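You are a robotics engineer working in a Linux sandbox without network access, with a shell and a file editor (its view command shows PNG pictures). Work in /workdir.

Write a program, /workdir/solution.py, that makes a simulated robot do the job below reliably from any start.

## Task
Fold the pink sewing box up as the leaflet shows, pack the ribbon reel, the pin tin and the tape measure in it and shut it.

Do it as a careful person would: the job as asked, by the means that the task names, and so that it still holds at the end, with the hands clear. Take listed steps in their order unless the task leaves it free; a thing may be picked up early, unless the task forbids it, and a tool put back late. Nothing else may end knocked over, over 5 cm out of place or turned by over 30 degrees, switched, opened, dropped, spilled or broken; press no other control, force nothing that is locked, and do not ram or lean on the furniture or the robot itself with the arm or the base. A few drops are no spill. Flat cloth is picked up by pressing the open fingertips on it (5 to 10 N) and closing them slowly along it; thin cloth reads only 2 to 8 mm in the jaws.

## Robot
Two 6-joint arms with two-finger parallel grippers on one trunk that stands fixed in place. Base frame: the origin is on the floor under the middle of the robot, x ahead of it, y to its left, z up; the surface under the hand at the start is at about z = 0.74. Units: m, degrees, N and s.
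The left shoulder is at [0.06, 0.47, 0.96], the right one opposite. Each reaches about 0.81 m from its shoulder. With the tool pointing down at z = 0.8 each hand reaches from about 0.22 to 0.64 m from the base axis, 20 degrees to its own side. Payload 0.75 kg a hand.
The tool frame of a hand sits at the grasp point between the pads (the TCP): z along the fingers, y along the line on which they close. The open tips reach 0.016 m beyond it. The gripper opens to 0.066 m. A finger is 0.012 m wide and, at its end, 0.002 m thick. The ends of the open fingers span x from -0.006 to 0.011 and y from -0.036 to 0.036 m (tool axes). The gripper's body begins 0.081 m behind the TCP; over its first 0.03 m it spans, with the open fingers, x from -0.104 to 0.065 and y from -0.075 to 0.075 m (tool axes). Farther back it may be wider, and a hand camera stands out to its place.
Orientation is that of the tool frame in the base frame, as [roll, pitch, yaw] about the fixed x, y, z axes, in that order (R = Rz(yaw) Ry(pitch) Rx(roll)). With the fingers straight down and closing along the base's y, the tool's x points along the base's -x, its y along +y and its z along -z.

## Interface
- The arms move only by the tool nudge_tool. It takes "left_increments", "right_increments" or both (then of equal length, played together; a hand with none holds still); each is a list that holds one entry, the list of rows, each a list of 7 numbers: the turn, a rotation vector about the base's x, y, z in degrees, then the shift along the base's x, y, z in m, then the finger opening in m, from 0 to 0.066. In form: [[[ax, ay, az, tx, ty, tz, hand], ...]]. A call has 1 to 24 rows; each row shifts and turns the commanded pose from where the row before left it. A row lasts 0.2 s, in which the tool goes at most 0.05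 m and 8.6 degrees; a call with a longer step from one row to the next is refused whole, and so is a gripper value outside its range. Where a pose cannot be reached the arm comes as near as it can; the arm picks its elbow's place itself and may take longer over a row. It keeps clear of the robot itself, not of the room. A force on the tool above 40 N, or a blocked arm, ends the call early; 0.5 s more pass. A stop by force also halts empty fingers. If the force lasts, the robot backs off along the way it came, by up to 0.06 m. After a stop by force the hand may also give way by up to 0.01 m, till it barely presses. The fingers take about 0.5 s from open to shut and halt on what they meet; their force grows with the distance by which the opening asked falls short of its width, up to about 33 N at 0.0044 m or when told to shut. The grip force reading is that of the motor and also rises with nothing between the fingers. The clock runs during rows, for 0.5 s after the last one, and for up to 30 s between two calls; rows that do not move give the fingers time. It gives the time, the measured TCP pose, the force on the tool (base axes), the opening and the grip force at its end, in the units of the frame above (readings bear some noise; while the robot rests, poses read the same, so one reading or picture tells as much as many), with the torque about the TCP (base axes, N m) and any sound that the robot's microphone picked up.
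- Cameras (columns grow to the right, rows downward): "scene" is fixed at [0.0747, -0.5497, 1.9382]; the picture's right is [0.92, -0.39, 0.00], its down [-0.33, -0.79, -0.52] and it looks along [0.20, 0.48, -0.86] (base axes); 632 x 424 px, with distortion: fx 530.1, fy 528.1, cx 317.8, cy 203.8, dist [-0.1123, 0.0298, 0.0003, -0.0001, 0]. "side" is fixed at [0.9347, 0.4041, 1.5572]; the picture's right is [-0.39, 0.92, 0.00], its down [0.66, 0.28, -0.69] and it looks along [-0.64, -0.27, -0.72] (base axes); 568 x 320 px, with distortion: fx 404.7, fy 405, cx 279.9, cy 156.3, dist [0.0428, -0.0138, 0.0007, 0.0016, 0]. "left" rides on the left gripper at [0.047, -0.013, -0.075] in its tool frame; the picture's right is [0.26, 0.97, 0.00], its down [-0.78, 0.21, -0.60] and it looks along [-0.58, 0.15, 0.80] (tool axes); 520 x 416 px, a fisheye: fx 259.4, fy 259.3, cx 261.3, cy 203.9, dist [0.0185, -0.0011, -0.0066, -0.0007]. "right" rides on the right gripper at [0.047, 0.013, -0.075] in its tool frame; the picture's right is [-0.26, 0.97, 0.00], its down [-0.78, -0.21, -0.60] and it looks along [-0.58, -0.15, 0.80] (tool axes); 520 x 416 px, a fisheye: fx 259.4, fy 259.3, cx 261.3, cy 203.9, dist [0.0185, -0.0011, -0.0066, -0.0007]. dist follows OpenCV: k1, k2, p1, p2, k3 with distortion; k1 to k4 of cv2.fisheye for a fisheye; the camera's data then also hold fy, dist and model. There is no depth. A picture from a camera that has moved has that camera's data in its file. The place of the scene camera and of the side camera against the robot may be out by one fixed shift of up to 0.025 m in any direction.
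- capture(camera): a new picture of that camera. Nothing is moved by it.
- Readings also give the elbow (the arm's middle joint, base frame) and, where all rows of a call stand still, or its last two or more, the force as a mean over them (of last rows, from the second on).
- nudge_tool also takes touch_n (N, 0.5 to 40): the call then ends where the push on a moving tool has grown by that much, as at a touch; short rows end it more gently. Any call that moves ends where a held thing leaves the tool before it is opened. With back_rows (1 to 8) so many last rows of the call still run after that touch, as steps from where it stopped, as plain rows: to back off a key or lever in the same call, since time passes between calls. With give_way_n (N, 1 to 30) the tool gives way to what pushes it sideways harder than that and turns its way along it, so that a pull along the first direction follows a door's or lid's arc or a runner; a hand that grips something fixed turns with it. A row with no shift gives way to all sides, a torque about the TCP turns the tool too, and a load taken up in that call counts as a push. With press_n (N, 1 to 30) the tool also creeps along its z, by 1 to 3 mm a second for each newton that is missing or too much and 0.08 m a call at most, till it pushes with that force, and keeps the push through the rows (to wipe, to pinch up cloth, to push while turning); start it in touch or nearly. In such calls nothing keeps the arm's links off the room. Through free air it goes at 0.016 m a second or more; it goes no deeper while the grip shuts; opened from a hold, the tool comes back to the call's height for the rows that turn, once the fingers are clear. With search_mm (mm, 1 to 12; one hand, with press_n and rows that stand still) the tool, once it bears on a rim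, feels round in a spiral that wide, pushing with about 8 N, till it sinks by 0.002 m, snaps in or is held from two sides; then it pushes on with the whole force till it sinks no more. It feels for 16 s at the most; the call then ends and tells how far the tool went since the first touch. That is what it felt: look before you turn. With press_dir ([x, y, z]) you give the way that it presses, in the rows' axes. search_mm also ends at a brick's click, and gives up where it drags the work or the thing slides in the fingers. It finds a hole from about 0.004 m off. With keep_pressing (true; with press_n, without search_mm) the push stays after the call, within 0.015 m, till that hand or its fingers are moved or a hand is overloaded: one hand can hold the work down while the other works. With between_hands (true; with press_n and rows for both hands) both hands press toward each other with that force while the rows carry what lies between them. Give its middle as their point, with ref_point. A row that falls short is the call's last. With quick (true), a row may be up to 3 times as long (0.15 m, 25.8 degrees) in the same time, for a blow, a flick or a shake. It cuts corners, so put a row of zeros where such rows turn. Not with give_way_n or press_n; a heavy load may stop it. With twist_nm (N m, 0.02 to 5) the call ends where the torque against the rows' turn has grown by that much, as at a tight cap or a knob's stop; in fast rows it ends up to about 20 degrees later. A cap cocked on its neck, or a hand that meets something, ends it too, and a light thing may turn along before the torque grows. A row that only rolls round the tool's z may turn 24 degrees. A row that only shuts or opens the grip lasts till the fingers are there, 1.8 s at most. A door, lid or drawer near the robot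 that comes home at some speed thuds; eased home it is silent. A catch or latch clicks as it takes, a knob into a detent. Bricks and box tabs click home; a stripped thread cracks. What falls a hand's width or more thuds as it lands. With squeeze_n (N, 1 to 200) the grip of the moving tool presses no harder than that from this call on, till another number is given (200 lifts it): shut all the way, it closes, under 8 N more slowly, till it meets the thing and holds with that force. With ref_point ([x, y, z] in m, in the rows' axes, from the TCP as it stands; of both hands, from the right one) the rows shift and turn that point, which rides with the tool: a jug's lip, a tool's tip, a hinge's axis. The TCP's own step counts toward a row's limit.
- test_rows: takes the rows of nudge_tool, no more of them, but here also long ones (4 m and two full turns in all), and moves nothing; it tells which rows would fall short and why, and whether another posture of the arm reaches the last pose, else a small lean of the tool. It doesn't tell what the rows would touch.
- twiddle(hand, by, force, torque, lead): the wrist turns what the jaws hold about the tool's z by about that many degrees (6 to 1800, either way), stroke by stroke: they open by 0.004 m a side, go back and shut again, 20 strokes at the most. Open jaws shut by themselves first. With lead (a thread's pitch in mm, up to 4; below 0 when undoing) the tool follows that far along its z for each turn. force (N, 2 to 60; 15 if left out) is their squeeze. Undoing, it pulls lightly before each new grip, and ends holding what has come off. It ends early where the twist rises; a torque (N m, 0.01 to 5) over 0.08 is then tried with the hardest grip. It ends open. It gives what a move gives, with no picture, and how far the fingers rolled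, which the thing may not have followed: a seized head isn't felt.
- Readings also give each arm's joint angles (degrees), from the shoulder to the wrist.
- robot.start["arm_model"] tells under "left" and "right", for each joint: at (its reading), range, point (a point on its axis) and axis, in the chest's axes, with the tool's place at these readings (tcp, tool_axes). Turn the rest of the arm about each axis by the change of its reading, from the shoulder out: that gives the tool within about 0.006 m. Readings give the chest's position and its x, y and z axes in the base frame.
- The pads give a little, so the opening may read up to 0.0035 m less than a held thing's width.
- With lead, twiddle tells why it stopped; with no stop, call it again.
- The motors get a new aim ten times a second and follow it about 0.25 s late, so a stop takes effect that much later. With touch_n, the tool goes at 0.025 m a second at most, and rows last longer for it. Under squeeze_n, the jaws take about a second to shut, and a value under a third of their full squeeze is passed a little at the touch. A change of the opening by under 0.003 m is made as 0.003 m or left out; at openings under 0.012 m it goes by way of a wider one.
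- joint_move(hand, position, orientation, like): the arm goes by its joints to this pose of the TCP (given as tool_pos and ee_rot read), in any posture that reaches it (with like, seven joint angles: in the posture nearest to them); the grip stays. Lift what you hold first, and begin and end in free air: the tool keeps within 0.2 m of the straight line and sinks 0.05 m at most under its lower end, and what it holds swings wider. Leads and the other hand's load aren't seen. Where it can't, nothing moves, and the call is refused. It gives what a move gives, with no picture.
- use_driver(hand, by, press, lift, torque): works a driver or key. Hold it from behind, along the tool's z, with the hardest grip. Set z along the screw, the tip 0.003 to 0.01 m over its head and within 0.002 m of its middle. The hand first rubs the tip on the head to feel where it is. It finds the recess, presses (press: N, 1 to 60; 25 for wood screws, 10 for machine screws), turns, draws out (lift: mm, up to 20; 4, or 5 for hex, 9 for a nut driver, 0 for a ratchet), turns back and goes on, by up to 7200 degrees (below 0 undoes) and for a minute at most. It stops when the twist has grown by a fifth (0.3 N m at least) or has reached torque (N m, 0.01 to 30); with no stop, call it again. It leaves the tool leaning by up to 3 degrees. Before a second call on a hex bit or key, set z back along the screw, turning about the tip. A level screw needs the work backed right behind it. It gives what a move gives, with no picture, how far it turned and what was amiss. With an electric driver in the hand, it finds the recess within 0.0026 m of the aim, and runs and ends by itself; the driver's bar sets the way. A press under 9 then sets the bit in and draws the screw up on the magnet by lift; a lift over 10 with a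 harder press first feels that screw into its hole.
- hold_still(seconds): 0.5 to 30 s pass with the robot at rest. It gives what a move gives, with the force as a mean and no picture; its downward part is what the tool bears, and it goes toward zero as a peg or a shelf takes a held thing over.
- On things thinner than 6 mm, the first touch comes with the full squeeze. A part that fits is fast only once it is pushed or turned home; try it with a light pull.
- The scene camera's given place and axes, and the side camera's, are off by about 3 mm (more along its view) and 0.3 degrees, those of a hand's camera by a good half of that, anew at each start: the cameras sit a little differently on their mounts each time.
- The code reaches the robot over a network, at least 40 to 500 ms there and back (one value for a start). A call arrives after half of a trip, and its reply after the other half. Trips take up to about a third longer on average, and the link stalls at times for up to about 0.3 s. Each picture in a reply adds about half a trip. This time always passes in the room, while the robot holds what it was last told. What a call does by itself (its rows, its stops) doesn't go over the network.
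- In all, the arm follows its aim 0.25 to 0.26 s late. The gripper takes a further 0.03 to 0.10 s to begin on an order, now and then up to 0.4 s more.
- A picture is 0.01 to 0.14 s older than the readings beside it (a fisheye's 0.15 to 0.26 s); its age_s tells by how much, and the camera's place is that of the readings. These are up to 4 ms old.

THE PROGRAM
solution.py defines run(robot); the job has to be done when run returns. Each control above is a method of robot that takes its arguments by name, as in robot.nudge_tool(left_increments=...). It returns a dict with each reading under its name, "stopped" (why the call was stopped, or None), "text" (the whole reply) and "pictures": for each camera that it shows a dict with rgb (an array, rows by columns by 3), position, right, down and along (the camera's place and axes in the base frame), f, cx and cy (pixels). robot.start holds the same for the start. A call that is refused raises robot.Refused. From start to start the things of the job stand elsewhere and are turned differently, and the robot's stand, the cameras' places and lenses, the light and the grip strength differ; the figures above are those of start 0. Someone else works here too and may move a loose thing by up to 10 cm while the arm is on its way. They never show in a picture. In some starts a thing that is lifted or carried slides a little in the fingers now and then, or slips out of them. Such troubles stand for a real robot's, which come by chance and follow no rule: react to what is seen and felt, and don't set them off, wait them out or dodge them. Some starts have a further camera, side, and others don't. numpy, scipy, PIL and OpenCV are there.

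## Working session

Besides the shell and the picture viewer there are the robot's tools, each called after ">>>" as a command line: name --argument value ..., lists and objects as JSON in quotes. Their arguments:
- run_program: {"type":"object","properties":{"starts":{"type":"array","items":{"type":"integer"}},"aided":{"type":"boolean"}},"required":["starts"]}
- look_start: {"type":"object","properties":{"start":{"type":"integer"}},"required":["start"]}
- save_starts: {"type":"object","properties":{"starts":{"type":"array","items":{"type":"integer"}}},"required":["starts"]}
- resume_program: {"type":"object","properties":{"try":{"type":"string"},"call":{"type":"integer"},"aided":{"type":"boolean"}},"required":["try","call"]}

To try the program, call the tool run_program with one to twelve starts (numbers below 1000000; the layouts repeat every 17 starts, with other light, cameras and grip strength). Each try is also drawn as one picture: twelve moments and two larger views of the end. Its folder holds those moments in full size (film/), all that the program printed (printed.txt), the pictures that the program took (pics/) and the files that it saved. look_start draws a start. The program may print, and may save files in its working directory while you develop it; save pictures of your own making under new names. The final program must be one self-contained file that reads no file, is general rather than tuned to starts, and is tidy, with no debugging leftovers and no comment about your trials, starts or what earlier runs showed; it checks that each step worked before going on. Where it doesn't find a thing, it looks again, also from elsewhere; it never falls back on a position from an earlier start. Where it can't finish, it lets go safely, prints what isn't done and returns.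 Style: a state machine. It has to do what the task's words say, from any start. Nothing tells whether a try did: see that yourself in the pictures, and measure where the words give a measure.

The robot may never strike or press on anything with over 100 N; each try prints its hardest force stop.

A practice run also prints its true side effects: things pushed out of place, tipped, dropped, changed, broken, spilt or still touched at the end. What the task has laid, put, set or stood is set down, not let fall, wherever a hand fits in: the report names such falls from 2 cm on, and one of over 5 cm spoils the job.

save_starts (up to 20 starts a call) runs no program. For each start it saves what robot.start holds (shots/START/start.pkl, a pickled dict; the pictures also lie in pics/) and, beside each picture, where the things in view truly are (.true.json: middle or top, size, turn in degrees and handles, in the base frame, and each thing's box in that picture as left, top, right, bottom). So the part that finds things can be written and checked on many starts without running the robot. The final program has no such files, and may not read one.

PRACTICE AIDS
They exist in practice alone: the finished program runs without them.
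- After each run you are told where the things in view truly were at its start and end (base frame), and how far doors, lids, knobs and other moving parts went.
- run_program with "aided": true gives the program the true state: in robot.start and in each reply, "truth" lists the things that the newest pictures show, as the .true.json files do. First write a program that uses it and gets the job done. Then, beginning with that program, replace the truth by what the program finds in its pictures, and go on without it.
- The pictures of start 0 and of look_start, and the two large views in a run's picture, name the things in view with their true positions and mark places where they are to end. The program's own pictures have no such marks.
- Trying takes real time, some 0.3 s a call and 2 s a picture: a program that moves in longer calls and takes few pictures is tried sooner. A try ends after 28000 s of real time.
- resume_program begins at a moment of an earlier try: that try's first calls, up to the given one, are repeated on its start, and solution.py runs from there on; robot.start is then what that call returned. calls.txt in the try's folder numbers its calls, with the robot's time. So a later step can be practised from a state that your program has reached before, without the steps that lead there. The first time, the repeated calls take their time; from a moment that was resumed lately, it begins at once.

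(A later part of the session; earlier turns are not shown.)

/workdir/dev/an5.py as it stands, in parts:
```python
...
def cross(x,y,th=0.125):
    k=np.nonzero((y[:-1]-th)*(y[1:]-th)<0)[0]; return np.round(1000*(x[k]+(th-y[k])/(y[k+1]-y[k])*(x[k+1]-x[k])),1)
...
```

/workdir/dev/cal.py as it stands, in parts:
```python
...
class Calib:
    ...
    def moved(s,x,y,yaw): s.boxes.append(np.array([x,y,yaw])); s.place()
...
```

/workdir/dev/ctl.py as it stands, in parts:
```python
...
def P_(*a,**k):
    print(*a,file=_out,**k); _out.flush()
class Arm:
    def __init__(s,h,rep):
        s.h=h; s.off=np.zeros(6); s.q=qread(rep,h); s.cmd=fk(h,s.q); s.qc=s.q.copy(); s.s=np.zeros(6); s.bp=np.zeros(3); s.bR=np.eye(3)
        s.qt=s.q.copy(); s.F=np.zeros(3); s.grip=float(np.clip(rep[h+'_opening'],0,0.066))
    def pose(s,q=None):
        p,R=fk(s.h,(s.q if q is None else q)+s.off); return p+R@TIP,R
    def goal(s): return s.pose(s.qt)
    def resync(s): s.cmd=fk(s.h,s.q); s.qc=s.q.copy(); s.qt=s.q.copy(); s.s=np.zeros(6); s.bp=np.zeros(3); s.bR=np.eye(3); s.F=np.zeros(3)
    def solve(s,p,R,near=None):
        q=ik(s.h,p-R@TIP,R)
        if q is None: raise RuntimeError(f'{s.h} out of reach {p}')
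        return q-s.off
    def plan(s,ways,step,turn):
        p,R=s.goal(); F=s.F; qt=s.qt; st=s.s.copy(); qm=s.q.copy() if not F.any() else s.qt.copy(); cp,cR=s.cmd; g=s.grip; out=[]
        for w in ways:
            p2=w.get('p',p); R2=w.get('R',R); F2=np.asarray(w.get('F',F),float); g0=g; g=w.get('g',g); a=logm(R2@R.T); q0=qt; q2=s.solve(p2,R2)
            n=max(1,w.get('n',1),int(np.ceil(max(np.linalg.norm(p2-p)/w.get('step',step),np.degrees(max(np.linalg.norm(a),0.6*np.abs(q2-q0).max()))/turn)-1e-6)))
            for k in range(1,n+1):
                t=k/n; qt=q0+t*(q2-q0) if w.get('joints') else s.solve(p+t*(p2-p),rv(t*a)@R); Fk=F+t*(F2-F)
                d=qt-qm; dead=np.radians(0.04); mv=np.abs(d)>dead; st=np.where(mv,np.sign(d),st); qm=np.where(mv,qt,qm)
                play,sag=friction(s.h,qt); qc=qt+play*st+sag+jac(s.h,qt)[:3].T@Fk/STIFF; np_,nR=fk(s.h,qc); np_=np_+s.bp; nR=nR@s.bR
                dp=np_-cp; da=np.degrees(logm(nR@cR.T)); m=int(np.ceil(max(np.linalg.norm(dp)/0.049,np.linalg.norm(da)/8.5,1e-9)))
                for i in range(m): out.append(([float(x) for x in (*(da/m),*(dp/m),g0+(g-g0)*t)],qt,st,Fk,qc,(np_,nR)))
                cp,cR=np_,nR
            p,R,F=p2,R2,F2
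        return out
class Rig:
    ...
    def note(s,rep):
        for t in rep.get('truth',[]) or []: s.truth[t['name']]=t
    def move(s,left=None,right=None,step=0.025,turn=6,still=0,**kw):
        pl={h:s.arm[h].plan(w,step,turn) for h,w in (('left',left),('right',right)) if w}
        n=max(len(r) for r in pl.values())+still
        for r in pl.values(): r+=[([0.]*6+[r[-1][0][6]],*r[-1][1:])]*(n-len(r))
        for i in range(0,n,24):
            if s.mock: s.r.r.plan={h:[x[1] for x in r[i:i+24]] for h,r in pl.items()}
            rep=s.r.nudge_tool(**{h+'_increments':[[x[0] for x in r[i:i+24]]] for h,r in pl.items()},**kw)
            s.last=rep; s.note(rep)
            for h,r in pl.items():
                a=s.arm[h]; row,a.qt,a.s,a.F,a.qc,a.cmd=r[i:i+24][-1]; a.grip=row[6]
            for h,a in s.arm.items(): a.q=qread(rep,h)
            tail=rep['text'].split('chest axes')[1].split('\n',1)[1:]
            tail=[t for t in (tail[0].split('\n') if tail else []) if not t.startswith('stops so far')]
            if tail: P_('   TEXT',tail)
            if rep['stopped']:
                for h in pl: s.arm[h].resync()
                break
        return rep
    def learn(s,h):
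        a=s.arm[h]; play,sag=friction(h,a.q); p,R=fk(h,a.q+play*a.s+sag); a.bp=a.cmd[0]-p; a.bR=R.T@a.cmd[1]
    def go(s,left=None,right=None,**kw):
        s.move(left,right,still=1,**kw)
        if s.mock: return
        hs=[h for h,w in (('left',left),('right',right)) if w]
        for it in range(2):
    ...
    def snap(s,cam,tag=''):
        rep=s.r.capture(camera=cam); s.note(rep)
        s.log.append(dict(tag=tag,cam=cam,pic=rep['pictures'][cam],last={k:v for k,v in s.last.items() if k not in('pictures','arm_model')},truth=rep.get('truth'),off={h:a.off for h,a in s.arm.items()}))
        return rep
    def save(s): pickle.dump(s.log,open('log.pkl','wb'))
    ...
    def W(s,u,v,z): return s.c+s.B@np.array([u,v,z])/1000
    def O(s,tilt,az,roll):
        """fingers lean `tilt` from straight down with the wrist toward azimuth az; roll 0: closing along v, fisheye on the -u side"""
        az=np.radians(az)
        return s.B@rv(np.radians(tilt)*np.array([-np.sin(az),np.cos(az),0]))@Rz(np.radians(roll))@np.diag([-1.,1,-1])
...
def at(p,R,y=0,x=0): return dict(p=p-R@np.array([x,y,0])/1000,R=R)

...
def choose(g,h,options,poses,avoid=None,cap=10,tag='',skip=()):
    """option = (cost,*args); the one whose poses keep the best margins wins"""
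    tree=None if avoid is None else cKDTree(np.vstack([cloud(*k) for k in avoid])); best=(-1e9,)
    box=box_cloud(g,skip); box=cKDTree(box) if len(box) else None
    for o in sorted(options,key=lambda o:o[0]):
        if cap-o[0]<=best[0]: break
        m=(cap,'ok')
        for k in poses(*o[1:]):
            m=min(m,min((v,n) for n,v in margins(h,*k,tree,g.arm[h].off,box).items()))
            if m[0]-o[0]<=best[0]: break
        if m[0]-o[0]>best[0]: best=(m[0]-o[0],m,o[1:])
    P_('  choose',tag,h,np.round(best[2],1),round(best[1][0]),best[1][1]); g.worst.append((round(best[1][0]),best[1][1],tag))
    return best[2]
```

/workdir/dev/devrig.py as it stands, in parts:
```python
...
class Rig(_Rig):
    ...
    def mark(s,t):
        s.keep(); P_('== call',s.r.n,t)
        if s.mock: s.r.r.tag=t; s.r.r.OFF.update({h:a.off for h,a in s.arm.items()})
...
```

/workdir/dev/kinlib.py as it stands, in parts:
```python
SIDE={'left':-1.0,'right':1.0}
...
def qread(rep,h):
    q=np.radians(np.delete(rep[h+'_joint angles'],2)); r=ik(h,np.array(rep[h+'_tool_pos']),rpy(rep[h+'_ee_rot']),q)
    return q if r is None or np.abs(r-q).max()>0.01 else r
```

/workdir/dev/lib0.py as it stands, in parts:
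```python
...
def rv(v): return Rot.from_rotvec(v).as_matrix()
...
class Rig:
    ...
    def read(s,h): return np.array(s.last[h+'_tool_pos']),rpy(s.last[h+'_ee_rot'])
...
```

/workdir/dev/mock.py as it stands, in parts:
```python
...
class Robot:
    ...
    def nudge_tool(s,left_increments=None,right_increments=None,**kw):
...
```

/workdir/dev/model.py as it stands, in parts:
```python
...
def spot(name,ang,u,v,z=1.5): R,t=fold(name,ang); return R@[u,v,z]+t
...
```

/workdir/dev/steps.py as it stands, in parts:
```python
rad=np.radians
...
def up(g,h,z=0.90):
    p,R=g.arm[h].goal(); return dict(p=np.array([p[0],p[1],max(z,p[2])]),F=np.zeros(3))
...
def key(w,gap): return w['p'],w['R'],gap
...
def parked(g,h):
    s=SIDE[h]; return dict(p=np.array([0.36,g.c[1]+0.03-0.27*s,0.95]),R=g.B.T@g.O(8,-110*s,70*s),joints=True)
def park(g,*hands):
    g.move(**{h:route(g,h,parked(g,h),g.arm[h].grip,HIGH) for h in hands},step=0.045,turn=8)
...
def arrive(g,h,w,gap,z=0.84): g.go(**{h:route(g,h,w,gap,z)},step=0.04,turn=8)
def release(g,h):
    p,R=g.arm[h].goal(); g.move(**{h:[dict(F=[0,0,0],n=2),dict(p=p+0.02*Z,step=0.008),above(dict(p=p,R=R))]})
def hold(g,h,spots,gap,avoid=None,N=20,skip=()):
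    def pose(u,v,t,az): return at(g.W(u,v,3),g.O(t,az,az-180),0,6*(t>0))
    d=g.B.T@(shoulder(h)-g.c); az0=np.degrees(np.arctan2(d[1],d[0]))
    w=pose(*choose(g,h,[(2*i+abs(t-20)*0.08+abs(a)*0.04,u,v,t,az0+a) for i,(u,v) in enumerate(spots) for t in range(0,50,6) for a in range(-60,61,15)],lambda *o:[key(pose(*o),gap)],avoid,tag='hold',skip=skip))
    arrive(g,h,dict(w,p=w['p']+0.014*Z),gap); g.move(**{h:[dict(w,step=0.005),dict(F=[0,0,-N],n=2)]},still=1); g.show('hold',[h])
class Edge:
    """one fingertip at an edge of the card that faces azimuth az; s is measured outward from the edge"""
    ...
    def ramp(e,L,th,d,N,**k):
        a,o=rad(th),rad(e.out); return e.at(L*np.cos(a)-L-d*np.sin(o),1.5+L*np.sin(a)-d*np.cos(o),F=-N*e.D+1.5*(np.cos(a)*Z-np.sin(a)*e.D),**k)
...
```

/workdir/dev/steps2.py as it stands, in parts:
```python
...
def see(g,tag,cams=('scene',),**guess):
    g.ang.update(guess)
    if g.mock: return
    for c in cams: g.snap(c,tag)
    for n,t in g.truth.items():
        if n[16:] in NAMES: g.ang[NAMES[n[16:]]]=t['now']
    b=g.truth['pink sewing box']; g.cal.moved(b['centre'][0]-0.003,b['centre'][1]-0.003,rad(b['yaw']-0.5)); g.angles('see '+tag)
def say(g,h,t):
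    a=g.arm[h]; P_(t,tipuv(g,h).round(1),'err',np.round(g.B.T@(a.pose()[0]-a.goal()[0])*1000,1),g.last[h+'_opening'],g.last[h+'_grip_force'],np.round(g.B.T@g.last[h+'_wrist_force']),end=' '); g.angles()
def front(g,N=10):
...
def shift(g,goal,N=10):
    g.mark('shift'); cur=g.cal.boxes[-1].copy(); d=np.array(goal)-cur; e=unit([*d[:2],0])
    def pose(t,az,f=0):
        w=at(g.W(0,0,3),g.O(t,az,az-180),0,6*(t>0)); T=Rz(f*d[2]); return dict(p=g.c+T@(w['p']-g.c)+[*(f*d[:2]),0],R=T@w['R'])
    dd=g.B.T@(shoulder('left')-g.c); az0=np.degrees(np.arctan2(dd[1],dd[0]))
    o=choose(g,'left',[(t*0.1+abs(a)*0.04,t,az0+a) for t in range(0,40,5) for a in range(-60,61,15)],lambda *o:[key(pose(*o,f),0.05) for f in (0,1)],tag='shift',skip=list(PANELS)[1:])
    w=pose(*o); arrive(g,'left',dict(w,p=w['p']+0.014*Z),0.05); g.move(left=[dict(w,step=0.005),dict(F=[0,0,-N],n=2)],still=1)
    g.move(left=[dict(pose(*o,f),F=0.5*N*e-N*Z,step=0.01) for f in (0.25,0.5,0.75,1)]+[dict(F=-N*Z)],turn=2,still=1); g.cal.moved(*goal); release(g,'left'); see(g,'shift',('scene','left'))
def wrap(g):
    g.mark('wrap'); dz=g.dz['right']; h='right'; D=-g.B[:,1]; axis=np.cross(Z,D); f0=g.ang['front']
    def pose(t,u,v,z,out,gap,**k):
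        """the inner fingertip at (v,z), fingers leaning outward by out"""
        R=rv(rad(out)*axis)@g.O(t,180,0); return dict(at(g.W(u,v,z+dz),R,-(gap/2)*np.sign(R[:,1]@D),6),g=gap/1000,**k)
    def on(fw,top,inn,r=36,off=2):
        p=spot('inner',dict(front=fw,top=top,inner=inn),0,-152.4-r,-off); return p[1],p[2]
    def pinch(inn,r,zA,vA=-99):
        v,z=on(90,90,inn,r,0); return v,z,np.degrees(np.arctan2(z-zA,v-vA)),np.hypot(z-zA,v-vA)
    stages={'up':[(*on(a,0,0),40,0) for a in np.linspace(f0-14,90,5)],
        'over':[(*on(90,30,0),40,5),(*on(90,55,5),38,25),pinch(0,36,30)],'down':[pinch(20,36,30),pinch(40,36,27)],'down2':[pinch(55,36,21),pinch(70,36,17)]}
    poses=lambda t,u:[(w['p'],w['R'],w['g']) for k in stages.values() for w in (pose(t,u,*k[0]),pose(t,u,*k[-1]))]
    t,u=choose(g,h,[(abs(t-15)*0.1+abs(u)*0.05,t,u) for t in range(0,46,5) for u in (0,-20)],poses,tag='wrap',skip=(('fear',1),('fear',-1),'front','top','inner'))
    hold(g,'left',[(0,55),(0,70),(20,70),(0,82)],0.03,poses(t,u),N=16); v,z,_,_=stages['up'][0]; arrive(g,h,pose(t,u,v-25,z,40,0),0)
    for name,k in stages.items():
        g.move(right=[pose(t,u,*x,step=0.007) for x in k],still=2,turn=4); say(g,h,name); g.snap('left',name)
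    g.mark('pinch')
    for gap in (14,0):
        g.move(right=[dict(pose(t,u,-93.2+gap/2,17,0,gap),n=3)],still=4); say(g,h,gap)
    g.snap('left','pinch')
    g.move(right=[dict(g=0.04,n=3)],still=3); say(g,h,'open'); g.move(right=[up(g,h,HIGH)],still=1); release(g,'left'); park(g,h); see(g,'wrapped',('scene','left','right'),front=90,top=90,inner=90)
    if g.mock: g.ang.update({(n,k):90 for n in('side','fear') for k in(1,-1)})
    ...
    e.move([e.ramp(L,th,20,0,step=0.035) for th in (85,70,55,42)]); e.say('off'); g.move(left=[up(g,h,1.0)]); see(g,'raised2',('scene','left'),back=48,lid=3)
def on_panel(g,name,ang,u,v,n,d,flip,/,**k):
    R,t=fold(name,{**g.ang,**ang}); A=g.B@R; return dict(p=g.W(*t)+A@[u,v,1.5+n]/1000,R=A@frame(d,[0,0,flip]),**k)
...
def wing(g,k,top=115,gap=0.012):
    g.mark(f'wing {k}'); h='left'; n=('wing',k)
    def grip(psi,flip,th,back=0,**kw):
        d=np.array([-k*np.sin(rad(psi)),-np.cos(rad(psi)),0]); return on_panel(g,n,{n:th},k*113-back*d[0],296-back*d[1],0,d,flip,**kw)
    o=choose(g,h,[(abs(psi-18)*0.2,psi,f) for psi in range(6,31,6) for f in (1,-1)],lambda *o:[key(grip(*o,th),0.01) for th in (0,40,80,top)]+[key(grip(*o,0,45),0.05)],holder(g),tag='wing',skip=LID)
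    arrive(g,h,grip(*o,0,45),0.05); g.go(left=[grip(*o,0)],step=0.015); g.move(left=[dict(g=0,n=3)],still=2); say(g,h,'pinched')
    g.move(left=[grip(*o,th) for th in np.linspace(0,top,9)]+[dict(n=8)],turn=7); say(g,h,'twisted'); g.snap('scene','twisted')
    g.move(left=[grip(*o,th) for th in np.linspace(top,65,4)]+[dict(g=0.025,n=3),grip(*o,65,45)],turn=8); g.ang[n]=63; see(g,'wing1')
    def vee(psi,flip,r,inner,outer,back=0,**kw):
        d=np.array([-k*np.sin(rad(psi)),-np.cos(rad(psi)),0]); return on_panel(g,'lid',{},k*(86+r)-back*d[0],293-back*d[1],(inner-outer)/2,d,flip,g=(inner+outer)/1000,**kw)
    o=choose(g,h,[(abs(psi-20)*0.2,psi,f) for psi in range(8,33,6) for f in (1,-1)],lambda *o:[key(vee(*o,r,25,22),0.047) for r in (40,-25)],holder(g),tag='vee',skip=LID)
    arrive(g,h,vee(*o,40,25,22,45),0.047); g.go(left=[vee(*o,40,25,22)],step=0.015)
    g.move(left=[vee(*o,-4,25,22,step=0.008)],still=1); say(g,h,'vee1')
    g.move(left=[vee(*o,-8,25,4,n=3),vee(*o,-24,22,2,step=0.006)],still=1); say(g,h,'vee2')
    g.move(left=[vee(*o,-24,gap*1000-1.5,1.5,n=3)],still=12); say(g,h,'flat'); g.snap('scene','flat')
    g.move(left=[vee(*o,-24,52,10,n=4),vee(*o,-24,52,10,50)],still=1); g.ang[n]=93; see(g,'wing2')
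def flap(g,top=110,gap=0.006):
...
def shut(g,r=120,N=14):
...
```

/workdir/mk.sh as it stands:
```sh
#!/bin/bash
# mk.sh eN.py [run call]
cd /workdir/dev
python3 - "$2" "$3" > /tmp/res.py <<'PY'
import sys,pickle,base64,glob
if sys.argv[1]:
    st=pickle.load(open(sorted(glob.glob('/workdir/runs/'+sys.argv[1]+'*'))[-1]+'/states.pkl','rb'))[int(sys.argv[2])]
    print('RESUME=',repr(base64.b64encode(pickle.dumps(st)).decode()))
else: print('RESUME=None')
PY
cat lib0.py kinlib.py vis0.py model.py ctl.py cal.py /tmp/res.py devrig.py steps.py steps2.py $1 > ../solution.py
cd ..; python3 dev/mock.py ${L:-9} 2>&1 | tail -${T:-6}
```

```bash
cd /workdir; cat runs/027*/out.txt | cut -c1-250 | head -70
```

```text
   see start {'ls': 80.2, 'lfe': 85.0, 'lbe': 83.5, 'rs': 74.0, 'rfe': 80.8, 'llw': 1.4, 'rlw': 1.3, 'rbe': 81.4} [0.394, 0.134, 0.742] 10.0 0
== call 141 front
  choose edge right [   0.  -200.5   24.    16.    -1. ] 10 ok
  choose hold left [  0.   60.   18.  139.8] 10 box
hold t=320.2 l p [ 5.6 56.1  8.3] err [ 1.2 -0.2  3.5] [ 0.  -0.3  0.2] F [-1.5  2.1 33.9] q [ 42  28 116 -13  19  28] o 0.0396
down [8.7 0. ] dz 1.4 F [-10.  -8.   8.]     {'ls': 80.2, 'lfe': 85.0, 'lbe': 83.5, 'rs': 74.0, 'rfe': 80.8, 'llw': 1.3, 'rlw': 1.3, 'rbe': 81.4} [0.395, 0.133, 0.741] 10.0 0
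push [0.7 0.1] dz 1.4 F [ -3. -21.   8.]     {'ls': 80.2, 'lfe': 85.0, 'lbe': 83.5, 'rs': 74.0, 'rfe': 80.8, 'llw': 1.3, 'rlw': 1.3, 'rbe': 81.4} [0.395, 0.133, 0.741] 10.0 0
18 [-30.3  44.5] dz 1.4 F [-1. -0. -5.]     {'ls': 80.2, 'lfe': 85.0, 'wt': 9.7, 'lbe': 83.5, 'iw': 3.3, 'rs': 74.0, 'rfe': 80.8, 'llw': 1.3, 'rlw': 1.3, 'rbe': 81.4} [0.395, 0.133, 0.741] 10.0 0
off [9.2 0.1] dz 1.4 F [-5. -4.  3.]     {'ls': 80.2, 'lfe': 85.0, 'wt': 9.7, 'lbe': 83.5, 'iw': 3.3, 'rs': 74.0, 'rfe': 80.7, 'llw': 1.3, 'rlw': 1.3, 'rbe': 81.4} [0.395, 0.132, 0.741] 10.0 0
in [-5.7  0.2] dz 1.4 F [-8. -8.  4.]     {'ls': 80.2, 'lfe': 85.0, 'wt': 10.5, 'lbe': 83.5, 'iw': 4.6, 'rs': 74.0, 'rfe': 80.7, 'llw': 1.3, 'rlw': 1.3, 'rbe': 81.4} [0.395, 0.132, 0.741] 10.0 0
35 [-31.5  50.3] dz 1.4 F [ 0. -3. -8.]     {'ls': 80.2, 'lfe': 85.0, 'fw': 22.7, 'wt': 23.8, 'lbe': 83.5, 'iw': 12.1, 'rs': 74.0, 'rfe': 80.7, 'llw': 1.3, 'rlw': 1.3, 'rbe': 81.4} [0.395, 0.132, 0.741] 10.0 0
95 [-121.7   92.2] dz 1.4 F [-12. -16.   0.]     {'ls': 79.8, 'lfe': 90.4, 'fw': 88.8, 'wt': 21.5, 'lbe': 83.5, 'iw': 11.0, 'rs': 74.0, 'rfe': 92.4, 'llw': 1.3, 'rlw': 1.3, 'rbe': 81.4} [0.395, 0.132, 0.741] 10.0 0
off [-2.8 60.3] dz 1.4 F [11.  8. -5.]     {'ls': 79.8, 'lfe': 85.0, 'fw': 46.4, 'wt': 12.4, 'lbe': 83.5, 'iw': 6.0, 'rs': 74.0, 'rfe': 80.8, 'llw': 1.3, 'rlw': 1.3, 'rbe': 81.4} [0.395, 0.132, 0.741] 10.0 0
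   see front {'ls': 79.8, 'lfe': 85.0, 'fw': 46.4, 'wt': 12.4, 'lbe': 83.5, 'iw': 6.0, 'rs': 74.0, 'rfe': 80.8, 'llw': 1.3, 'rlw': 1.3, 'rbe': 81.4} [0.395, 0.132, 0.742] 10.0 0
== call 160 shift
  choose shift left [  0.  124.7] 10 ok
   see shift {'ls': 79.8, 'lfe': 84.8, 'fw': 44.7, 'wt': 12.2, 'lbe': 83.4, 'iw': 5.9, 'rs': 74.0, 'rfe': 80.5, 'llw': 1.3, 'rlw': 1.3, 'rbe': 81.2} [0.395, 0.068, 0.742] 8.0 0
== call 168 wrap
  choose wrap right [15  0] 10 ok
  choose hold left [  0.   70.   24.  136.8] 6 sing
hold t=372.0 l p [ 4.4 64.5  9.1] err [ 0.4 -1.8  3.7] [-0.2 -0.   0. ] F [-1.4  1.4 21.2] q [ 48  32 112 -21  15  36] o 0.0296
up [   8.6 -103.8   95.4] err [ 2.8 -2.8 -0.6] 0.0 22.0 [-8. -8.  3.]     {'ls': 79.5, 'lfe': 87.0, 'fw': 79.3, 'wt': 15.0, 'lbe': 83.4, 'iw': 6.9, 'rs': 74.0, 'rfe': 86.0, 'llw': 1.3, 'rlw': 1.3, 'rbe': 81.2} [0.396, 0.067, 0.741] 8.0 0
over [ 14.3 -69.7  70. ] err [ 8.5  7.4 26.1] 0.0499 0.1 [-10.  -9.  18.]     {'ls': 74.9, 'lfe': 126.2, 'fw': 97.1, 'wt': 23.7, 'lbe': 83.4, 'iw': 5.9, 'rs': 74.0, 'rfe': 122.4, 'llw': 1.3, 'rlw': 1.3, 'rbe': 81.2} [0.396, 0.067, 0.741] 8.0 0
down [ 14.6 -74.4  53.2] err [ 8.9  5.7 22.4] 0.0381 1.0 [-11. -11.  16.]     {'ls': 71.3, 'lfe': 122.0, 'fw': 97.7, 'wt': 14.0, 'lbe': 83.4, 'iw': 5.9, 'rs': 73.1, 'rfe': 126.3, 'llw': 1.3, 'rlw': 1.3, 'rbe': 81.2} [0.396, 0.067, 0.741] 8.0 0
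   TEXT ['stopped in row 5 (right hand): the held thing left the tool; the commanded pose is now the measured one']
down2 [ 14.6 -76.2  51.7] err [0. 0. 0.] 0.0216 1.6 [-3. -3.  5.]     {'ls': 66.5, 'lfe': 147.1, 'fw': 105.6, 'wt': 6.2, 'lbe': 83.4, 'iw': 1.4, 'rs': 66.5, 'rfe': 147.0, 'llw': 1.3, 'rlw': 1.3, 'rbe': 81.2} [0.396, 0.067, 0.741] 8.0 0
== call 182 pinch
14 [ 16.4 -82.9  52. ] err [10.6 10.3 32.1] 0.0137 0.3 [ 6.  8. 18.]     {'ls': 66.2, 'lfe': 120.0, 'fw': 99.4, 'wt': 5.1, 'lbe': 83.3, 'rs': 66.1, 'rfe': 119.9, 'llw': 1.3, 'rlw': 1.3, 'rbe': 81.2} [0.397, 0.07, 0.741] 8.0 0
0 [ 12.2 -91.5  35.9] err [ 6.4  1.7 15.9] 0.0023 9.2 [-3. -4.  8.]     {'ls': 66.1, 'lfe': 89.3, 'fw': 88.7, 'wt': 5.9, 'lbe': 83.1, 'iw': 1.7, 'rs': 66.1, 'rfe': 89.3, 'llw': 1.3, 'rlw': 1.3, 'rbe': 81.0} [0.396, 0.076, 0.741] 8.0 0
open [  8.3 -90.6  31.2] err [ 2.5  2.6 11.3] 0.0403 0.1 [-4. -5.  2.]     {'ls': 66.1, 'lfe': 86.4, 'fw': 67.0, 'wt': 11.5, 'lbe': 83.1, 'iw': 4.0, 'rs': 66.1, 'rfe': 84.1, 'llw': 1.3, 'rlw': 1.3, 'rbe': 81.0} [0.396, 0.076, 0.741] 8.0 0
   see wrapped {'ls': 66.1, 'lfe': 86.3, 'fw': 58.1, 'wt': 13.0, 'lbe': 83.1, 'iw': 4.8, 'rs': 66.1, 'rfe': 84.0, 'llw': 1.3, 'rlw': 1.3, 'rbe': 81.0} [0.396, 0.076, 0.742] 8.0 0
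== call 192 raise
  choose edge left [  0.  370.5  20.   20.    1. ] 10 ok
  choose hold right [   0.    0.   24. -129.] 10 ok
hold t=420.4 r p [2.7 5.1 5.9] err [-0.7  0.8  0.5] [-0.1  0.1  0.2] F [ 5.2  5.1 18.8] q [59 57 59  2 37  0] o 0.0313
   TEXT ['stopped in row 6 (left hand): the force on the tool passed its limit at 52 N (the readings are from after the stop); the commanded pose is now the measured one']
down [11.2  0. ] dz 3.5 F [-5.  1. 10.]     {'ls': 66.1, 'lfe': 86.3, 'fw': 57.6, 'wt': 13.0, 'lbe': 83.1, 'iw': 4.8, 'rs': 66.1, 'rfe': 84.0, 'llw': 1.3, 'rlw': 1.3, 'rbe': 81.0} [0.396, 0.076, 0.741] 8.0 0
push [-4.7  1.5] dz 3.5 F [-6.  1.  4.]     {'ls': 66.1, 'lfe': 86.3, 'fw': 57.5, 'wt': 13.0, 'lbe': 83.1, 'iw': 4.8, 'rs': 66.1, 'rfe': 84.0, 'llw': 1.3, 'rlw': 1.3, 'rbe': 81.0} [0.396, 0.073, 0.742] 8.0 0
10 [-10.1  49.2] dz 3.5 F [-0.  1. -5.]     {'ls': 66.1, 'lfe': 86.3, 'fw': 57.5, 'wt': 13.0, 'lbe': 83.1, 'iw': 4.8, 'rs': 66.1, 'rfe': 84.0, 'llw': 1.3, 'rlw': 1.3, 'rbe': 81.0} [0.397, 0.07, 0.742] 8.0 0
46 [-85.3 196.2] dz 3.5 F [ 1.  1. -7.]     {'ls': 66.1, 'lfe': 86.3, 'fw': 57.5, 'wt': 13.0, 'lbe': 83.1, 'iw': 4.8, 'rs': 66.1, 'rfe': 84.0, 'llw': 1.3, 'rlw': 1.3, 'rbe': 81.0} [0.397, 0.07, 0.742] 8.0 0
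off [12.2 22.2] dz 3.5 F [ 3. -2.  3.]     {'ls': 66.1, 'lfe': 86.3, 'fw': 57.5, 'wt': 13.0, 'lbe': 83.1, 'iw': 4.8, 'rs': 66.1, 'rfe': 84.0, 'llw': 1.3, 'rlw': 1.3, 'rbe': 81.0} [0.397, 0.07, 0.741] 8.0 0
   see raised1 {'ls': 66.1, 'lfe': 86.3, 'fw': 57.5, 'wt': 13.0, 'lbe': 83.1, 'iw': 4.8, 'rs': 66.1, 'rfe': 84.0, 'llw': 1.3, 'rlw': 1.3, 'rbe': 81.0} [0.397, 0.07, 0.741] 8.0 0
th0 0.3136598931327856
   TEXT ['stopped in row 6 (left hand): the force on the tool passed its limit at 41 N (the readings are from after the stop); the commanded pose is now the measured one']
98 [-8.1  2.9] dz 3.5 F [1. 2. 1.]     {'ls': 66.1, 'lfe': 86.2, 'fw': 57.4, 'wt': 13.0, 'lbe': 83.1, 'iw': 4.8, 'rs': 66.1, 'rfe': 83.9, 'llw': 1.3, 'rlw': 1.3, 'rbe': 81.0} [0.399, 0.068, 0.741] 7.0 0
off [-79.4 170.8] dz 3.5 F [ 8. -5.  1.]     {'ls': 66.1, 'lfe': 86.2, 'fw': 57.4, 'wt': 13.0, 'lbe': 83.1, 'iw': 4.8, 'rs': 66.1, 'rfe': 83.9, 'llw': 1.3, 'rlw': 1.3, 'rbe': 81.0} [0.399, 0.068, 0.741] 7.0 0
   see raised2 {'ls': 66.1, 'lfe': 86.2, 'fw': 57.4, 'wt': 13.0, 'lbe': 83.1, 'iw': 4.8, 'rs': 66.1, 'rfe': 83.9, 'llw': 1.3, 'rlw': 1.3, 'rbe': 81.0} [0.399, 0.068, 0.741] 7.0 0
== call 211 wing 1
  choose wing left [18  1] -79 table
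   TEXT ['stopped in row 8 (left hand): the force on the tool passed its limit at 47 N (the readings are from after the stop); the commanded pose is now the measured one']
   TEXT ['stopped in row 4 (left hand): the force on the tool passed its limit at 65 N (the readings are from after the stop); the commanded pose is now the measured one']
pinched [136.3 337.9  79.5] err [-0.2  0.1 -0. ] 0.0 23.7 [-1.  0.  3.]     {'ls': 66.2, 'lfe': 86.2, 'fw': 57.4, 'wt': 13.0, 'lbe': 83.1, 'iw': 4.8, 'rs': 66.1, 'rfe': 83.9, 'llw': 1.3, 'rlw': 1.3, 'rbe': 81.0} [0.399, 0.068, 0.742] 7.0 0
   TEXT ['stopped in row 3 (left hand): the force on the tool passed its limit at 76 N (the readings are from after the stop); the commanded pose is now the measured one']
twisted [137.2 337.4  79.3] err [0. 0. 0.] 0.0 0.0 [-8. -3.  4.]     {'ls': 66.2, 'lfe': 86.2, 'fw': 57.4, 'wt': 13.0, 'lbe': 83.1, 'iw': 4.8, 'rs': 66.1, 'rfe': 83.9, 'llw': 1.3, 'rlw': 1.3, 'rbe': 81.0} [0.399, 0.068, 0.741] 7.0 0
   TEXT ['stopped in row 13 (left hand): the arm was blocked (hand on something outside); the commanded pose is now the measured one']
   see wing1 {'ls': 66.2, 'lfe': 86.2, 'fw': 57.4, 'wt': 13.0, 'lbe': 83.1, 'iw': 4.8, 'rs': 66.1, 'rfe': 83.9, 'llw': 1.3, 'rlw': 1.3, 'rbe': 81.0} [0.399, 0.068, 0.742] 7.0 0
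  choose vee left [20  1] -77 table
   TEXT ['stopped in row 14 (left hand): the force on the tool passed its limit at 40 N (the readings are from after the stop); the commanded pose is now the measured one']
   TEXT ['stopped in row 2 (left hand): the force on the tool passed its limit at 44 N (the readings are from after the stop); the commanded pose is now the measured one']
   TEXT ['stopped in row 9 (left hand): the force on the tool passed its limit at 44 N (the readings are from after the stop); the commanded pose is now the measured one']
vee1 [138.3 330.   78.1] err [0. 0. 0.] 0.0471 0.1 [-8. -3.  3.]     {'ls': 66.2, 'lfe': 86.2, 'fw': 57.4, 'wt': 13.0, 'lbe': 83.1, 'iw': 4.8, 'rs': 66.1, 'rfe': 83.9, 'llw': 1.3, 'rlw': 1.3, 'rbe': 81.0} [0.399, 0.068, 0.742] 7.0 0
   TEXT ['stopped in row 4 (left hand): the force on the tool passed its limit at 59 N (the readings are from after the stop); the commanded pose is now the measured one']
vee2 [130.3 327.1  78.6] err [0. 0. 0.] 0.029 0.1 [-9. -3.  4.]     {'ls': 66.2, 'lfe': 86.2, 'fw': 57.4, 'wt': 13.0, 'lbe': 83.1, 'iw': 4.8, 'rs': 66.1, 'rfe': 83.9, 'llw': 1.3, 'rlw': 1.3, 'rbe': 81.0} [0.399, 0.068, 0.742] 7.0 0
   TEXT ['stopped in row 4 (left hand): the force on the tool passed its limit at 53 N (the readings are from after the stop); the commanded pose is now the measured one']
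flat [122.5 325.   77.9] err [0. 0. 0.] 0.014 0.1 [-9. -2.  4.]     {'ls': 66.2, 'lfe': 86.2, 'fw': 57.4, 'wt': 13.0, 'lbe': 83.1, 'iw': 4.8, 'rs': 66.1, 'rfe': 83.9, 'llw': 1.3, 'rlw': 1.3, 'rbe': 81.0} [0.399, 0.068, 0.742] 7.0 0
   TEXT ['stopped in row 5 (left hand): the force on the tool passed its limit at 45 N (the readings are from after the stop); the commanded pose is now the measured one']
   see wing2 {'ls': 66.2, 'lfe': 86.2, 'fw': 57.4, 'wt': 13.0, 'lbe': 83.1, 'iw': 4.8, 'rs': 66.1, 'rfe': 83.9, 'llw': 1.3, 'rlw': 1.3, 'rbe': 81.0} [0.399, 0.068, 0.742] 7.0 0
== call 229 wing -1
  choose wing left [18 -1] -79 table
pinched [-116.9  322.3  198. ] err [ -3.9  26.3 196.5] 0.0 23.3 [ 2.  2. -3.]     {'ls': 66.2, 'lfe': 86.2, 'fw': 57.4, 'wt': 13.0, 'lbe': 83.1, 'iw': 4.8, 'rs': 66.1, 'rfe': 83.9, 'llw': 1.3, 'rlw': 1.3, 'rbe': 81.0} [0.399, 0.068, 0.742] 7.0 0
```

View /workdir/runs/027_start15/film.png

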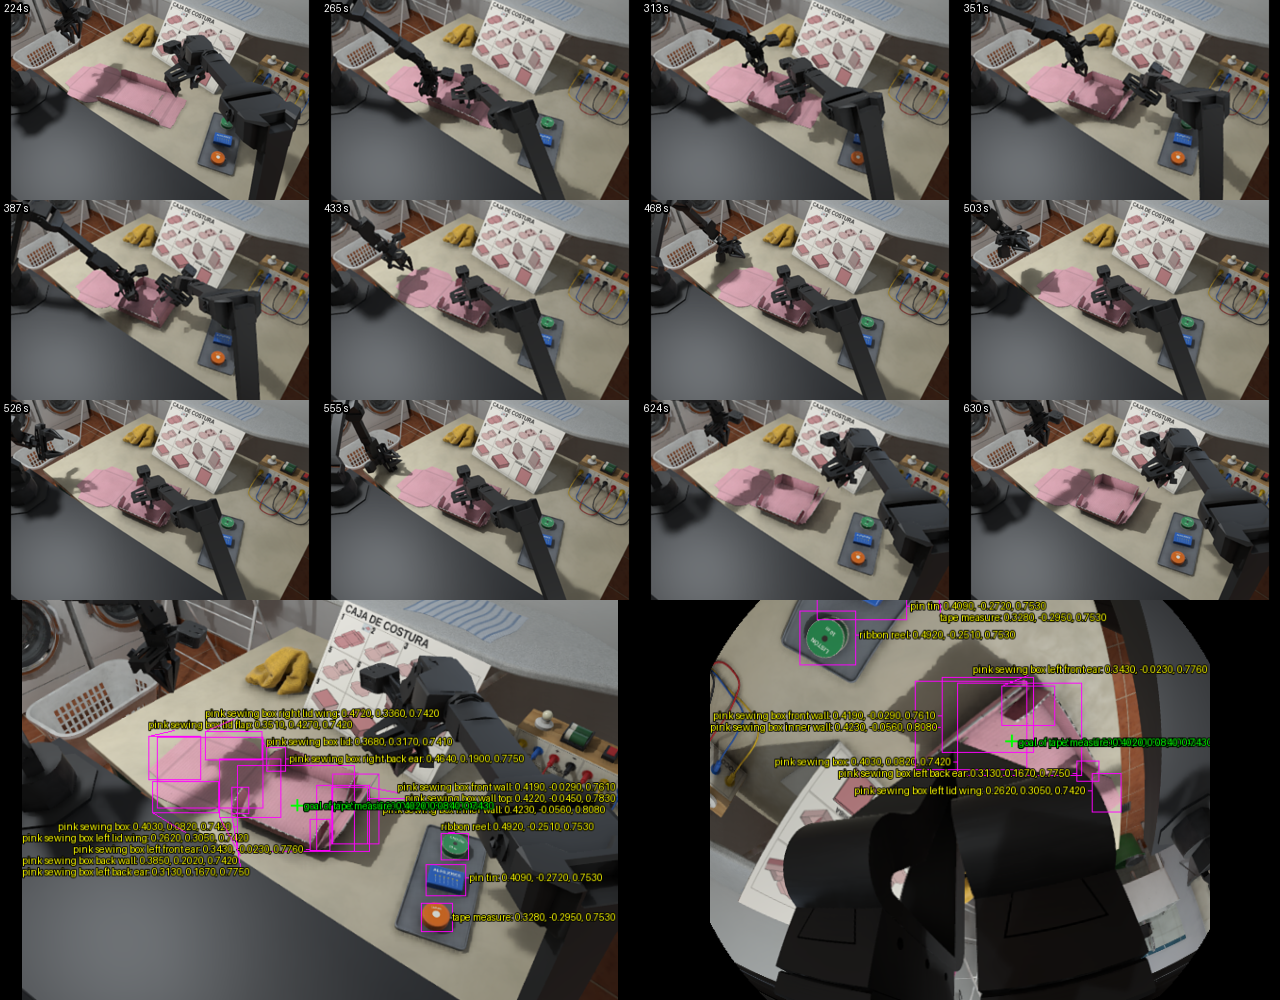

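```bash
cd /workdir && python3 - <<'E'
s=open('dev/ctl.py').read()
old=s[s.index("    def move(s,left=None,right=None,step=0.025"):s.index("    def learn(s,h):")]
new='''    def move(s,left=None,right=None,step=0.025,turn=6,still=0,**kw):
        pl={h:s.arm[h].plan(w,step,turn) for h,w in (('left',left),('right',right)) if w}
        n=max(len(r) for r in pl.values())+still
        for r in pl.values(): r+=[([0.]*6+[r[-1][0][6]],*r[-1][1:])]*(n-len(r))
        for i in range(0,n,24):
            if s.mock: s.r.r.plan={h:[x[1] for x in r[i:i+24]] for h,r in pl.items()}
            rep=s.r.nudge_tool(**{h+'_increments':[[x[0] for x in r[i:i+24]]] for h,r in pl.items()},**kw)
            s.last=rep; s.note(rep)
            for h,r in pl.items():
                a=s.arm[h]; row,a.qt,a.s,a.F,a.qc,a.cmd,_=r[i:i+24][-1]; a.grip=row[6]
            for h,a in s.arm.items(): a.q=qread(rep,h)
            tail=rep['text'].split('chest axes')[1].split('\\n',1)[1:]
            tail=[t for t in (tail[0].split('\\n') if tail else []) if not t.startswith('stops so far')]
            if tail: P_('   TEXT',tail)
            if rep['stopped']:
                P_('   STOP',rep['stopped'])
                for h in pl: s.arm[h].resync(); s.arm[h].grip=float(np.clip(rep[h+'_opening'],0,0.066))
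                if 'left the tool' not in rep['text']: raise Fault(rep['stopped'])
                row=i+int(re.search(r'stopped in row (\\d+)',rep['text'])[1])-1
                return s.move(**{h:dict(left=left,right=right)[h][r[min(row,n-1)][6]:] for h,r in pl.items()},step=step,turn=turn,still=still,**kw)
        return rep
'''
s=s.replace(old,new)
s=s.replace("        for w in ways:\n            p2=","        for index,w in enumerate(ways):\n            p2=").replace("qt,st,Fk,qc,(np_,nR)))","qt,st,Fk,qc,(np_,nR),index))")
s=s.replace("class Arm:","import re\nclass Fault(Exception): pass\nclass Arm:")
s=s.replace("    return best[2]","    if best[1][0]<-4: raise Fault(f'no room for {tag}')\n    return best[2]")
open('dev/ctl.py','w').write(s)
s=open('dev/steps2.py').read()
a=s.index('def wrap(g):'); b=s.index('def on_panel(')
new='''def need(g,ok,what):
    if not g.mock and not ok: raise Fault(what)
def knee(g,top=132):
    g.mark('knee'); h='left'; f0=g.ang['front']; park(g,'right')
    def grip(u,t,flip,off,fw,T,back=0,**k):
        d=np.array([np.sin(rad(t)),np.cos(rad(t)),0]); w=on_panel(g,'inner',dict(front=fw,top=0.6*T,inner=0.4*T),u-back*d[0],-185-back*d[1],0,d,flip,**k); w['p']+=off*g.B[:,1]/1000; return w
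    z0=spot('inner',g.ang,0,-185); fw=np.degrees(np.arcsin((z0[2]-40)/49.2)); v0=z0[1]-spot('inner',dict(front=fw,top=0.6*(90-fw),inner=0.4*(90-fw)),0,-185)[1]
    path=[(fw,90-fw),(25,80),(10,105),(4,top)]
    o=choose(g,h,[(t*0.1+abs(u-0.4*t)*0.1+(off-v0)*0.2,u,t,f,off) for u in (-10,0,10) for t in range(0,36,5) for f in (1,-1) for off in (v0,v0+8,v0+15)],lambda *o:[key(grip(*o,*path[0],25),0.06)]+[key(grip(*o,*k),0) for k in path],tag='knee',skip=('front','top','inner'))
    arrive(g,h,grip(*o,*path[0],25),0.06); g.move(left=[grip(*o,*path[0],step=0.01),dict(g=0,n=4)],still=2); say(g,h,'pinched'); need(g,g.last['left_opening']>0.001,'pinch')
    g.move(left=[grip(*o,*k,F=-6*Z,step=0.008) for k in path[1:]]+[dict(n=12)],turn=4); say(g,h,'twisted'); g.snap('scene','twisted')
    g.move(left=[grip(*o,15,100,F=[0,0,0]),grip(*o,36,66),dict(g=0.04,n=3),grip(*o,36,66,30)],turn=6); g.cal.moved(*(g.cal.boxes[-1]+[*(o[3]*g.B[:2,1]/1000),0]))
    g.move(left=[up(g,h,0.9)]); see(g,'knee',('scene','left'),front=36,top=42,inner=22)
def wrap(g):
    g.mark('wrap'); dz=g.dz['right']; h='right'; D=-g.B[:,1]; axis=np.cross(Z,D); f0=g.ang['front']+4; T0=g.ang['top']+g.ang['inner']
    def pose(t,u,fw,T,tilt,clear=0,r=32,**k):
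        """the inner fingertip on the inner wall, the outer one on the front wall"""
        top=min(90,0.6*T); out=min(55,90-fw+tilt); ang=dict(top=top,inner=T-top); gap=(spot('inner',ang,0,-152.4-r,0)[2]+clear)/np.cos(rad(out-90+fw))
        R=rv(rad(out)*axis)@g.O(t,180,0); return dict(at(g.W(*spot('inner',dict(ang,front=fw),u,-152.4-r,0))+dz*Z/1000,R,-(gap/2)*np.sign(R[:,1]@D),6),g=gap/1000,**k)
    stages={'vee':[(f0,T0,10,7),(f0,85,12,7),(f0,95,15,0)],'up':[(a,95,22) for a in np.linspace(f0,92,5)[1:]],'down':[(92,110,20),(92,125,15),(91,140,8)],'down2':[(90,155,3),(90,165,0)]}
    poses=lambda t,u:[(w['p'],w['R'],w['g']) for k in stages.values() for w in (pose(t,u,*k[0]),pose(t,u,*k[-1]))]
    t,u=choose(g,h,[(abs(t-15)*0.1+abs(u)*0.05,t,u) for t in range(0,46,5) for u in (0,-20)],poses,tag='wrap',skip=(('fear',1),('fear',-1),'front','top','inner'))
    hold(g,'left',[(0,55),(0,70),(20,70),(0,82)],0.03,poses(t,u),N=16); w=pose(t,u,*stages['vee'][0]); arrive(g,h,dict(p=w['p']-0.03*w['R'][:,2],R=w['R']),w['g'])
    for name,k in stages.items():
        g.move(right=[pose(t,u,*x,step=0.007,F=[0,0,0] if name=='vee' else -3*D-3*Z) for x in k],still=2,turn=4); say(g,h,name); g.snap('left',name)
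    g.mark('pinch'); w=at(g.W(u,-93.2,16+dz),g.O(t,180,0),0,6)
    g.move(right=[dict(w,g=0.014,n=3,F=-3*Z)],still=3); say(g,h,14); g.move(right=[dict(g=0,n=3)],still=4); say(g,h,0); g.snap('left','pinch')
    g.move(right=[dict(g=0.04,n=3,F=[0,0,0])],still=3); say(g,h,'open'); see(g,'wrapped',('scene','left'),front=90,top=90,inner=90)
    if g.mock: g.ang.update({(n,k):90 for n in('side','fear') for k in(1,-1)})
    need(g,g.ang['front']>84 and g.ang['top']+g.ang['inner']>168,'latch'); g.move(right=[dict(g=0,n=3)],still=2); release(g,'left')
LID=('back','lid','flap',('wing',1),('wing',-1))
def raise_lid(g,tilt=13):
    g.mark('raise'); h='left'; L=274; p0,R0=g.arm['right'].goal(); pivot=g.W(0,-98,0); T=rv(rad(tilt)*g.B[:,0])
    e=Edge(g,h,[(0,370.5),(25,370.5)],90,28,[(15,25),(-20,25),(-80,195),(-280,255)])
    g.move(right=[dict(p=pivot+T@(p0-pivot),R=T@R0)],turn=3,still=1); say(g,'right','tilted'); g.snap('scene','tilted')
    arrive(g,h,e.at(12,25),0.066,z=0.88); e.move([e.at(-20,25,step=0.01)]); e.say('under')
    g.move(left=[e.ramp(L,th,20,2,n=3) for th in (18,24,30)],right=[dict(p=p0,R=R0,n=7,F=-5*Z)],still=1); e.say(30)
    e.move([e.ramp(L,th,20,1,step=0.025) for th in np.linspace(30,106,9)[1:]]+[dict(n=10)]); e.say(106); g.snap('scene','raised')
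    e.move([e.ramp(L,th,20,0,step=0.035) for th in (90,75,60,45)]); e.say('off'); g.move(left=[up(g,h,1.02)],right=[dict(g=0.04,F=[0,0,0],n=2),up(g,'right',0.84)]); see(g,'raised2',('scene','left'),back=48,lid=3)
    need(g,g.ang['back']>35,'lid'); hold(g,'right',[(0,55),(20,55),(20,40),(30,30),(0,20)],0.055,N=22)
'''
s=s[:a]+new+s[b:]
s=s.replace("say(g,h,'pinched')\n    g.move(left=[grip(*o,th) for","say(g,h,'pinched'); need(g,g.last['left_opening']>0.001,'pinch')\n    g.move(left=[grip(*o,th) for")
open('dev/steps2.py','w').write(s)
E
cat > dev/e17.py <<'E'
def run(robot):
    g=Rig(robot)
    try:
        see(g,'start'); front(g); knee(g); shift(g,(0.39,0.06,rad(10))); wrap(g)
        raise_lid(g); wing(g,1); wing(g,-1); flap(g); release(g,'right'); shut(g)
        g.mark('end')
    except Fault as e: P_('FAULT',e); g.snap('scene','fault')
    finally: g.save()
E
L=15 T=40 ./mk.sh e17.py 026 140; grep -E "choose|==|FAULT" /tmp/mock/out.txt
```

```text
16 knee {'hands': 4}
17 knee {'hands': 2}
21 knee {'hands': 8}
22 shift {'hands': 8}
[(6, 'box', 'knee'), (2, 'route', 155)]
start 15 calls 97 time 579.7
== call 140 front
  choose edge right [   0.  -200.5   24.    16.    -1. ] 10 ok
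  choose hold left [  0.   60.   18.  140.3] 10 box
== call 154 knee
  choose knee left [10.  30.  -1.  -6.7] 6 box
== call 162 shift
  choose shift left [  0.  124.9] 10 ok
== call 166 wrap
  choose wrap right [15  0] 10 ok
  choose hold left [  0.   70.   18.  133.8] 8 hand
== call 177 pinch
== call 183 raise
  choose edge left [  0.  370.5  28.   20.    1. ] 10 ok
  choose hold right [  20.    55.    36.  -116.9] 10 reach
== call 195 wing 1
  choose wing left [18 -1] 10 ok
  choose vee left [20 -1] 10 ok
== call 209 wing -1
  choose wing left [12 -1] 10 ok
  choose vee left [ 8 -1] 10 ok
== call 223 flap
  choose flap left [ 0 -1 25] 10 ok
  choose vee left [-1] 10 ok
== call 237 shut
  choose push left [ 20  25 110] 10 ok
  choose stop right [ 0 36  0] 10 ok
== call 258 end
```

```bash
cd /workdir && python3 - <<'E'
s=open('dev/steps.py').read()
s=s.replace("s=SIDE[h]; return dict(p=np.array([0.36,g.c[1]+0.03-0.27*s,0.95]),R=g.B.T@g.O(8,-110*s,70*s),joints=True)","s=SIDE[h]; return dict(p=np.array([0.38,g.c[1]+0.30 if s<0 else -0.30,0.95]),R=g.B.T@g.O(8,-110*s,70*s),joints=True)")
open('dev/steps.py','w').write(s)
E
L=15 T=40 ./mk.sh e17.py 026 140
```

```text
[(6, 'box', 'knee')]
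start 15 calls 97 time 580.1
```

>>> resume_program --try "026_start15" --call 140 --aided true

```text
start 15: the program ran to its end; ended at 424 s after 56 calls; force stops 1, the hardest at 40 N; side effects: sewing box is still touched; sewing box roll is still touched; sewing box inner is still touched; picture: runs/028_start15/film.png
truly, at the start (base frame, m): pink sewing box middle [0.404, 0.082, 0.741], turned -2.0 degrees; ribbon reel middle [0.492, -0.251, 0.753], turned -86.0 degrees; pink sewing box inside top [0.404, 0.084, 0.743], turned -2.0 degrees; pin tin middle [0.409, -0.272, 0.753], turned -72.0 degrees; tape measure middle [0.328, -0.295, 0.753], turned -66.0 degrees; pink sewing box left side middle [0.287, 0.086, 0.741], turned to 0.0 degrees (shut 90.0, open 0.0); notions tray middle [0.409, -0.272, 0.744], turned -76.0 degrees; pink sewing box left front ear middle [0.283, -0.037, 0.741], turned to -0.0 degrees (shut 90.0, open 0.0); pink sewing box front wall middle [0.399, -0.039, 0.741], turned to -0.0 degrees (shut 90.0, open 0.0); pink sewing box wall top middle [0.399, -0.067, 0.741], turned to -0.0 degrees (shut 90.0, open 0.0); pink sewing box left back ear middle [0.292, 0.206, 0.741], turned to 0.0 degrees (shut 90.0, open 0.0); pink sewing box inner wall middle [0.398, -0.095, 0.741], turned to 0.0 degrees (shut 90.0, open 0.0); pink sewing box back wall middle [0.408, 0.203, 0.741], turned to -0.0 degrees (shut 90.0, open 0.0); pink sewing box right side middle [0.52, 0.078, 0.741], turned to 0.0 degrees (shut 90.0, open 0.0); pink sewing box right front ear middle [0.515, -0.044, 0.741], turned to -0.0 degrees (shut 90.0, open 0.0); black test lead middle [0.717, -0.45, 0.758]
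truly, at the end (base frame, m): pink sewing box middle [0.399, 0.068, 0.741], turned 11.0 degrees; ribbon reel middle [0.492, -0.251, 0.753], turned -86.0 degrees; pink sewing box inside top [0.398, 0.07, 0.743], turned 11.0 degrees; pin tin middle [0.409, -0.272, 0.753], turned -72.0 degrees; tape measure middle [0.328, -0.295, 0.753], turned -66.0 degrees; pink sewing box wall top middle [0.416, -0.022, 0.791], turned to 85.6 degrees (shut 90.0, open 0.0); pink sewing box inner wall middle [0.411, 0.004, 0.79], turned to 4.6 degrees (shut 90.0, open 0.0); pink sewing box front wall middle [0.417, -0.026, 0.766], turned to 90.8 degrees (shut 90.0, open 0.0); pink sewing box back wall middle [0.376, 0.187, 0.742], turned to 0.1 degrees (shut 90.0, open 0.0); pink sewing box left back ear middle [0.317, 0.151, 0.766], turned to 83.0 degrees (shut 90.0, open 0.0); pink sewing box right front ear middle [0.477, -0.005, 0.767], turned to 102.4 degrees (shut 90.0, open 0.0); pink sewing box right back ear middle [0.444, 0.176, 0.767], turned to 80.9 degrees (shut 90.0, open 0.0); pink sewing box left front ear middle [0.349, -0.023, 0.767], turned to 116.2 degrees (shut 90.0, open 0.0); pink sewing box left side middle [0.308, 0.051, 0.766], turned to 88.9 degrees (shut 90.0, open 0.0); pink sewing box right side middle [0.489, 0.085, 0.766], turned to 88.7 degrees (shut 90.0, open 0.0); pink sewing box lid middle [0.354, 0.301, 0.742], turned to -0.1 degrees (shut 90.0, open 0.0)
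truly, parts that move: pink sewing box left side turns from 90 (shut) to 0 (open) degrees: 0 at the start, 0 to 91.6 on the way, 88.9 at the end; pink sewing box left front ear turns from 90 (shut) to 0 (open) degrees: -0 at the start, -0 to 125.5 on the way, 116.2 at the end; pink sewing box front wall turns from 90 (shut) to 0 (open) degrees: -0 at the start, -0 to 91.7 on the way, 90.8 at the end; pink sewing box wall top turns from 90 (shut) to 0 (open) degrees: -0 at the start, -0 to 113.7 on the way, 85.6 at the end; pink sewing box left back ear turns from 90 (shut) to 0 (open) degrees: 0 at the start, 0 to 83.5 on the way, 83 at the end; pink sewing box inner wall turns from 90 (shut) to 0 (open) degrees: 0 at the start, 0 to 16.3 on the way, 4.6 at the end; pink sewing box back wall turns from 90 (shut) to 0 (open) degrees: -0 at the start, -0.1 to 0.8 on the way, 0.1 at the end; pink sewing box right side turns from 90 (shut) to 0 (open) degrees: 0 at the start, 0 to 90.9 on the way, 88.7 at the end
```

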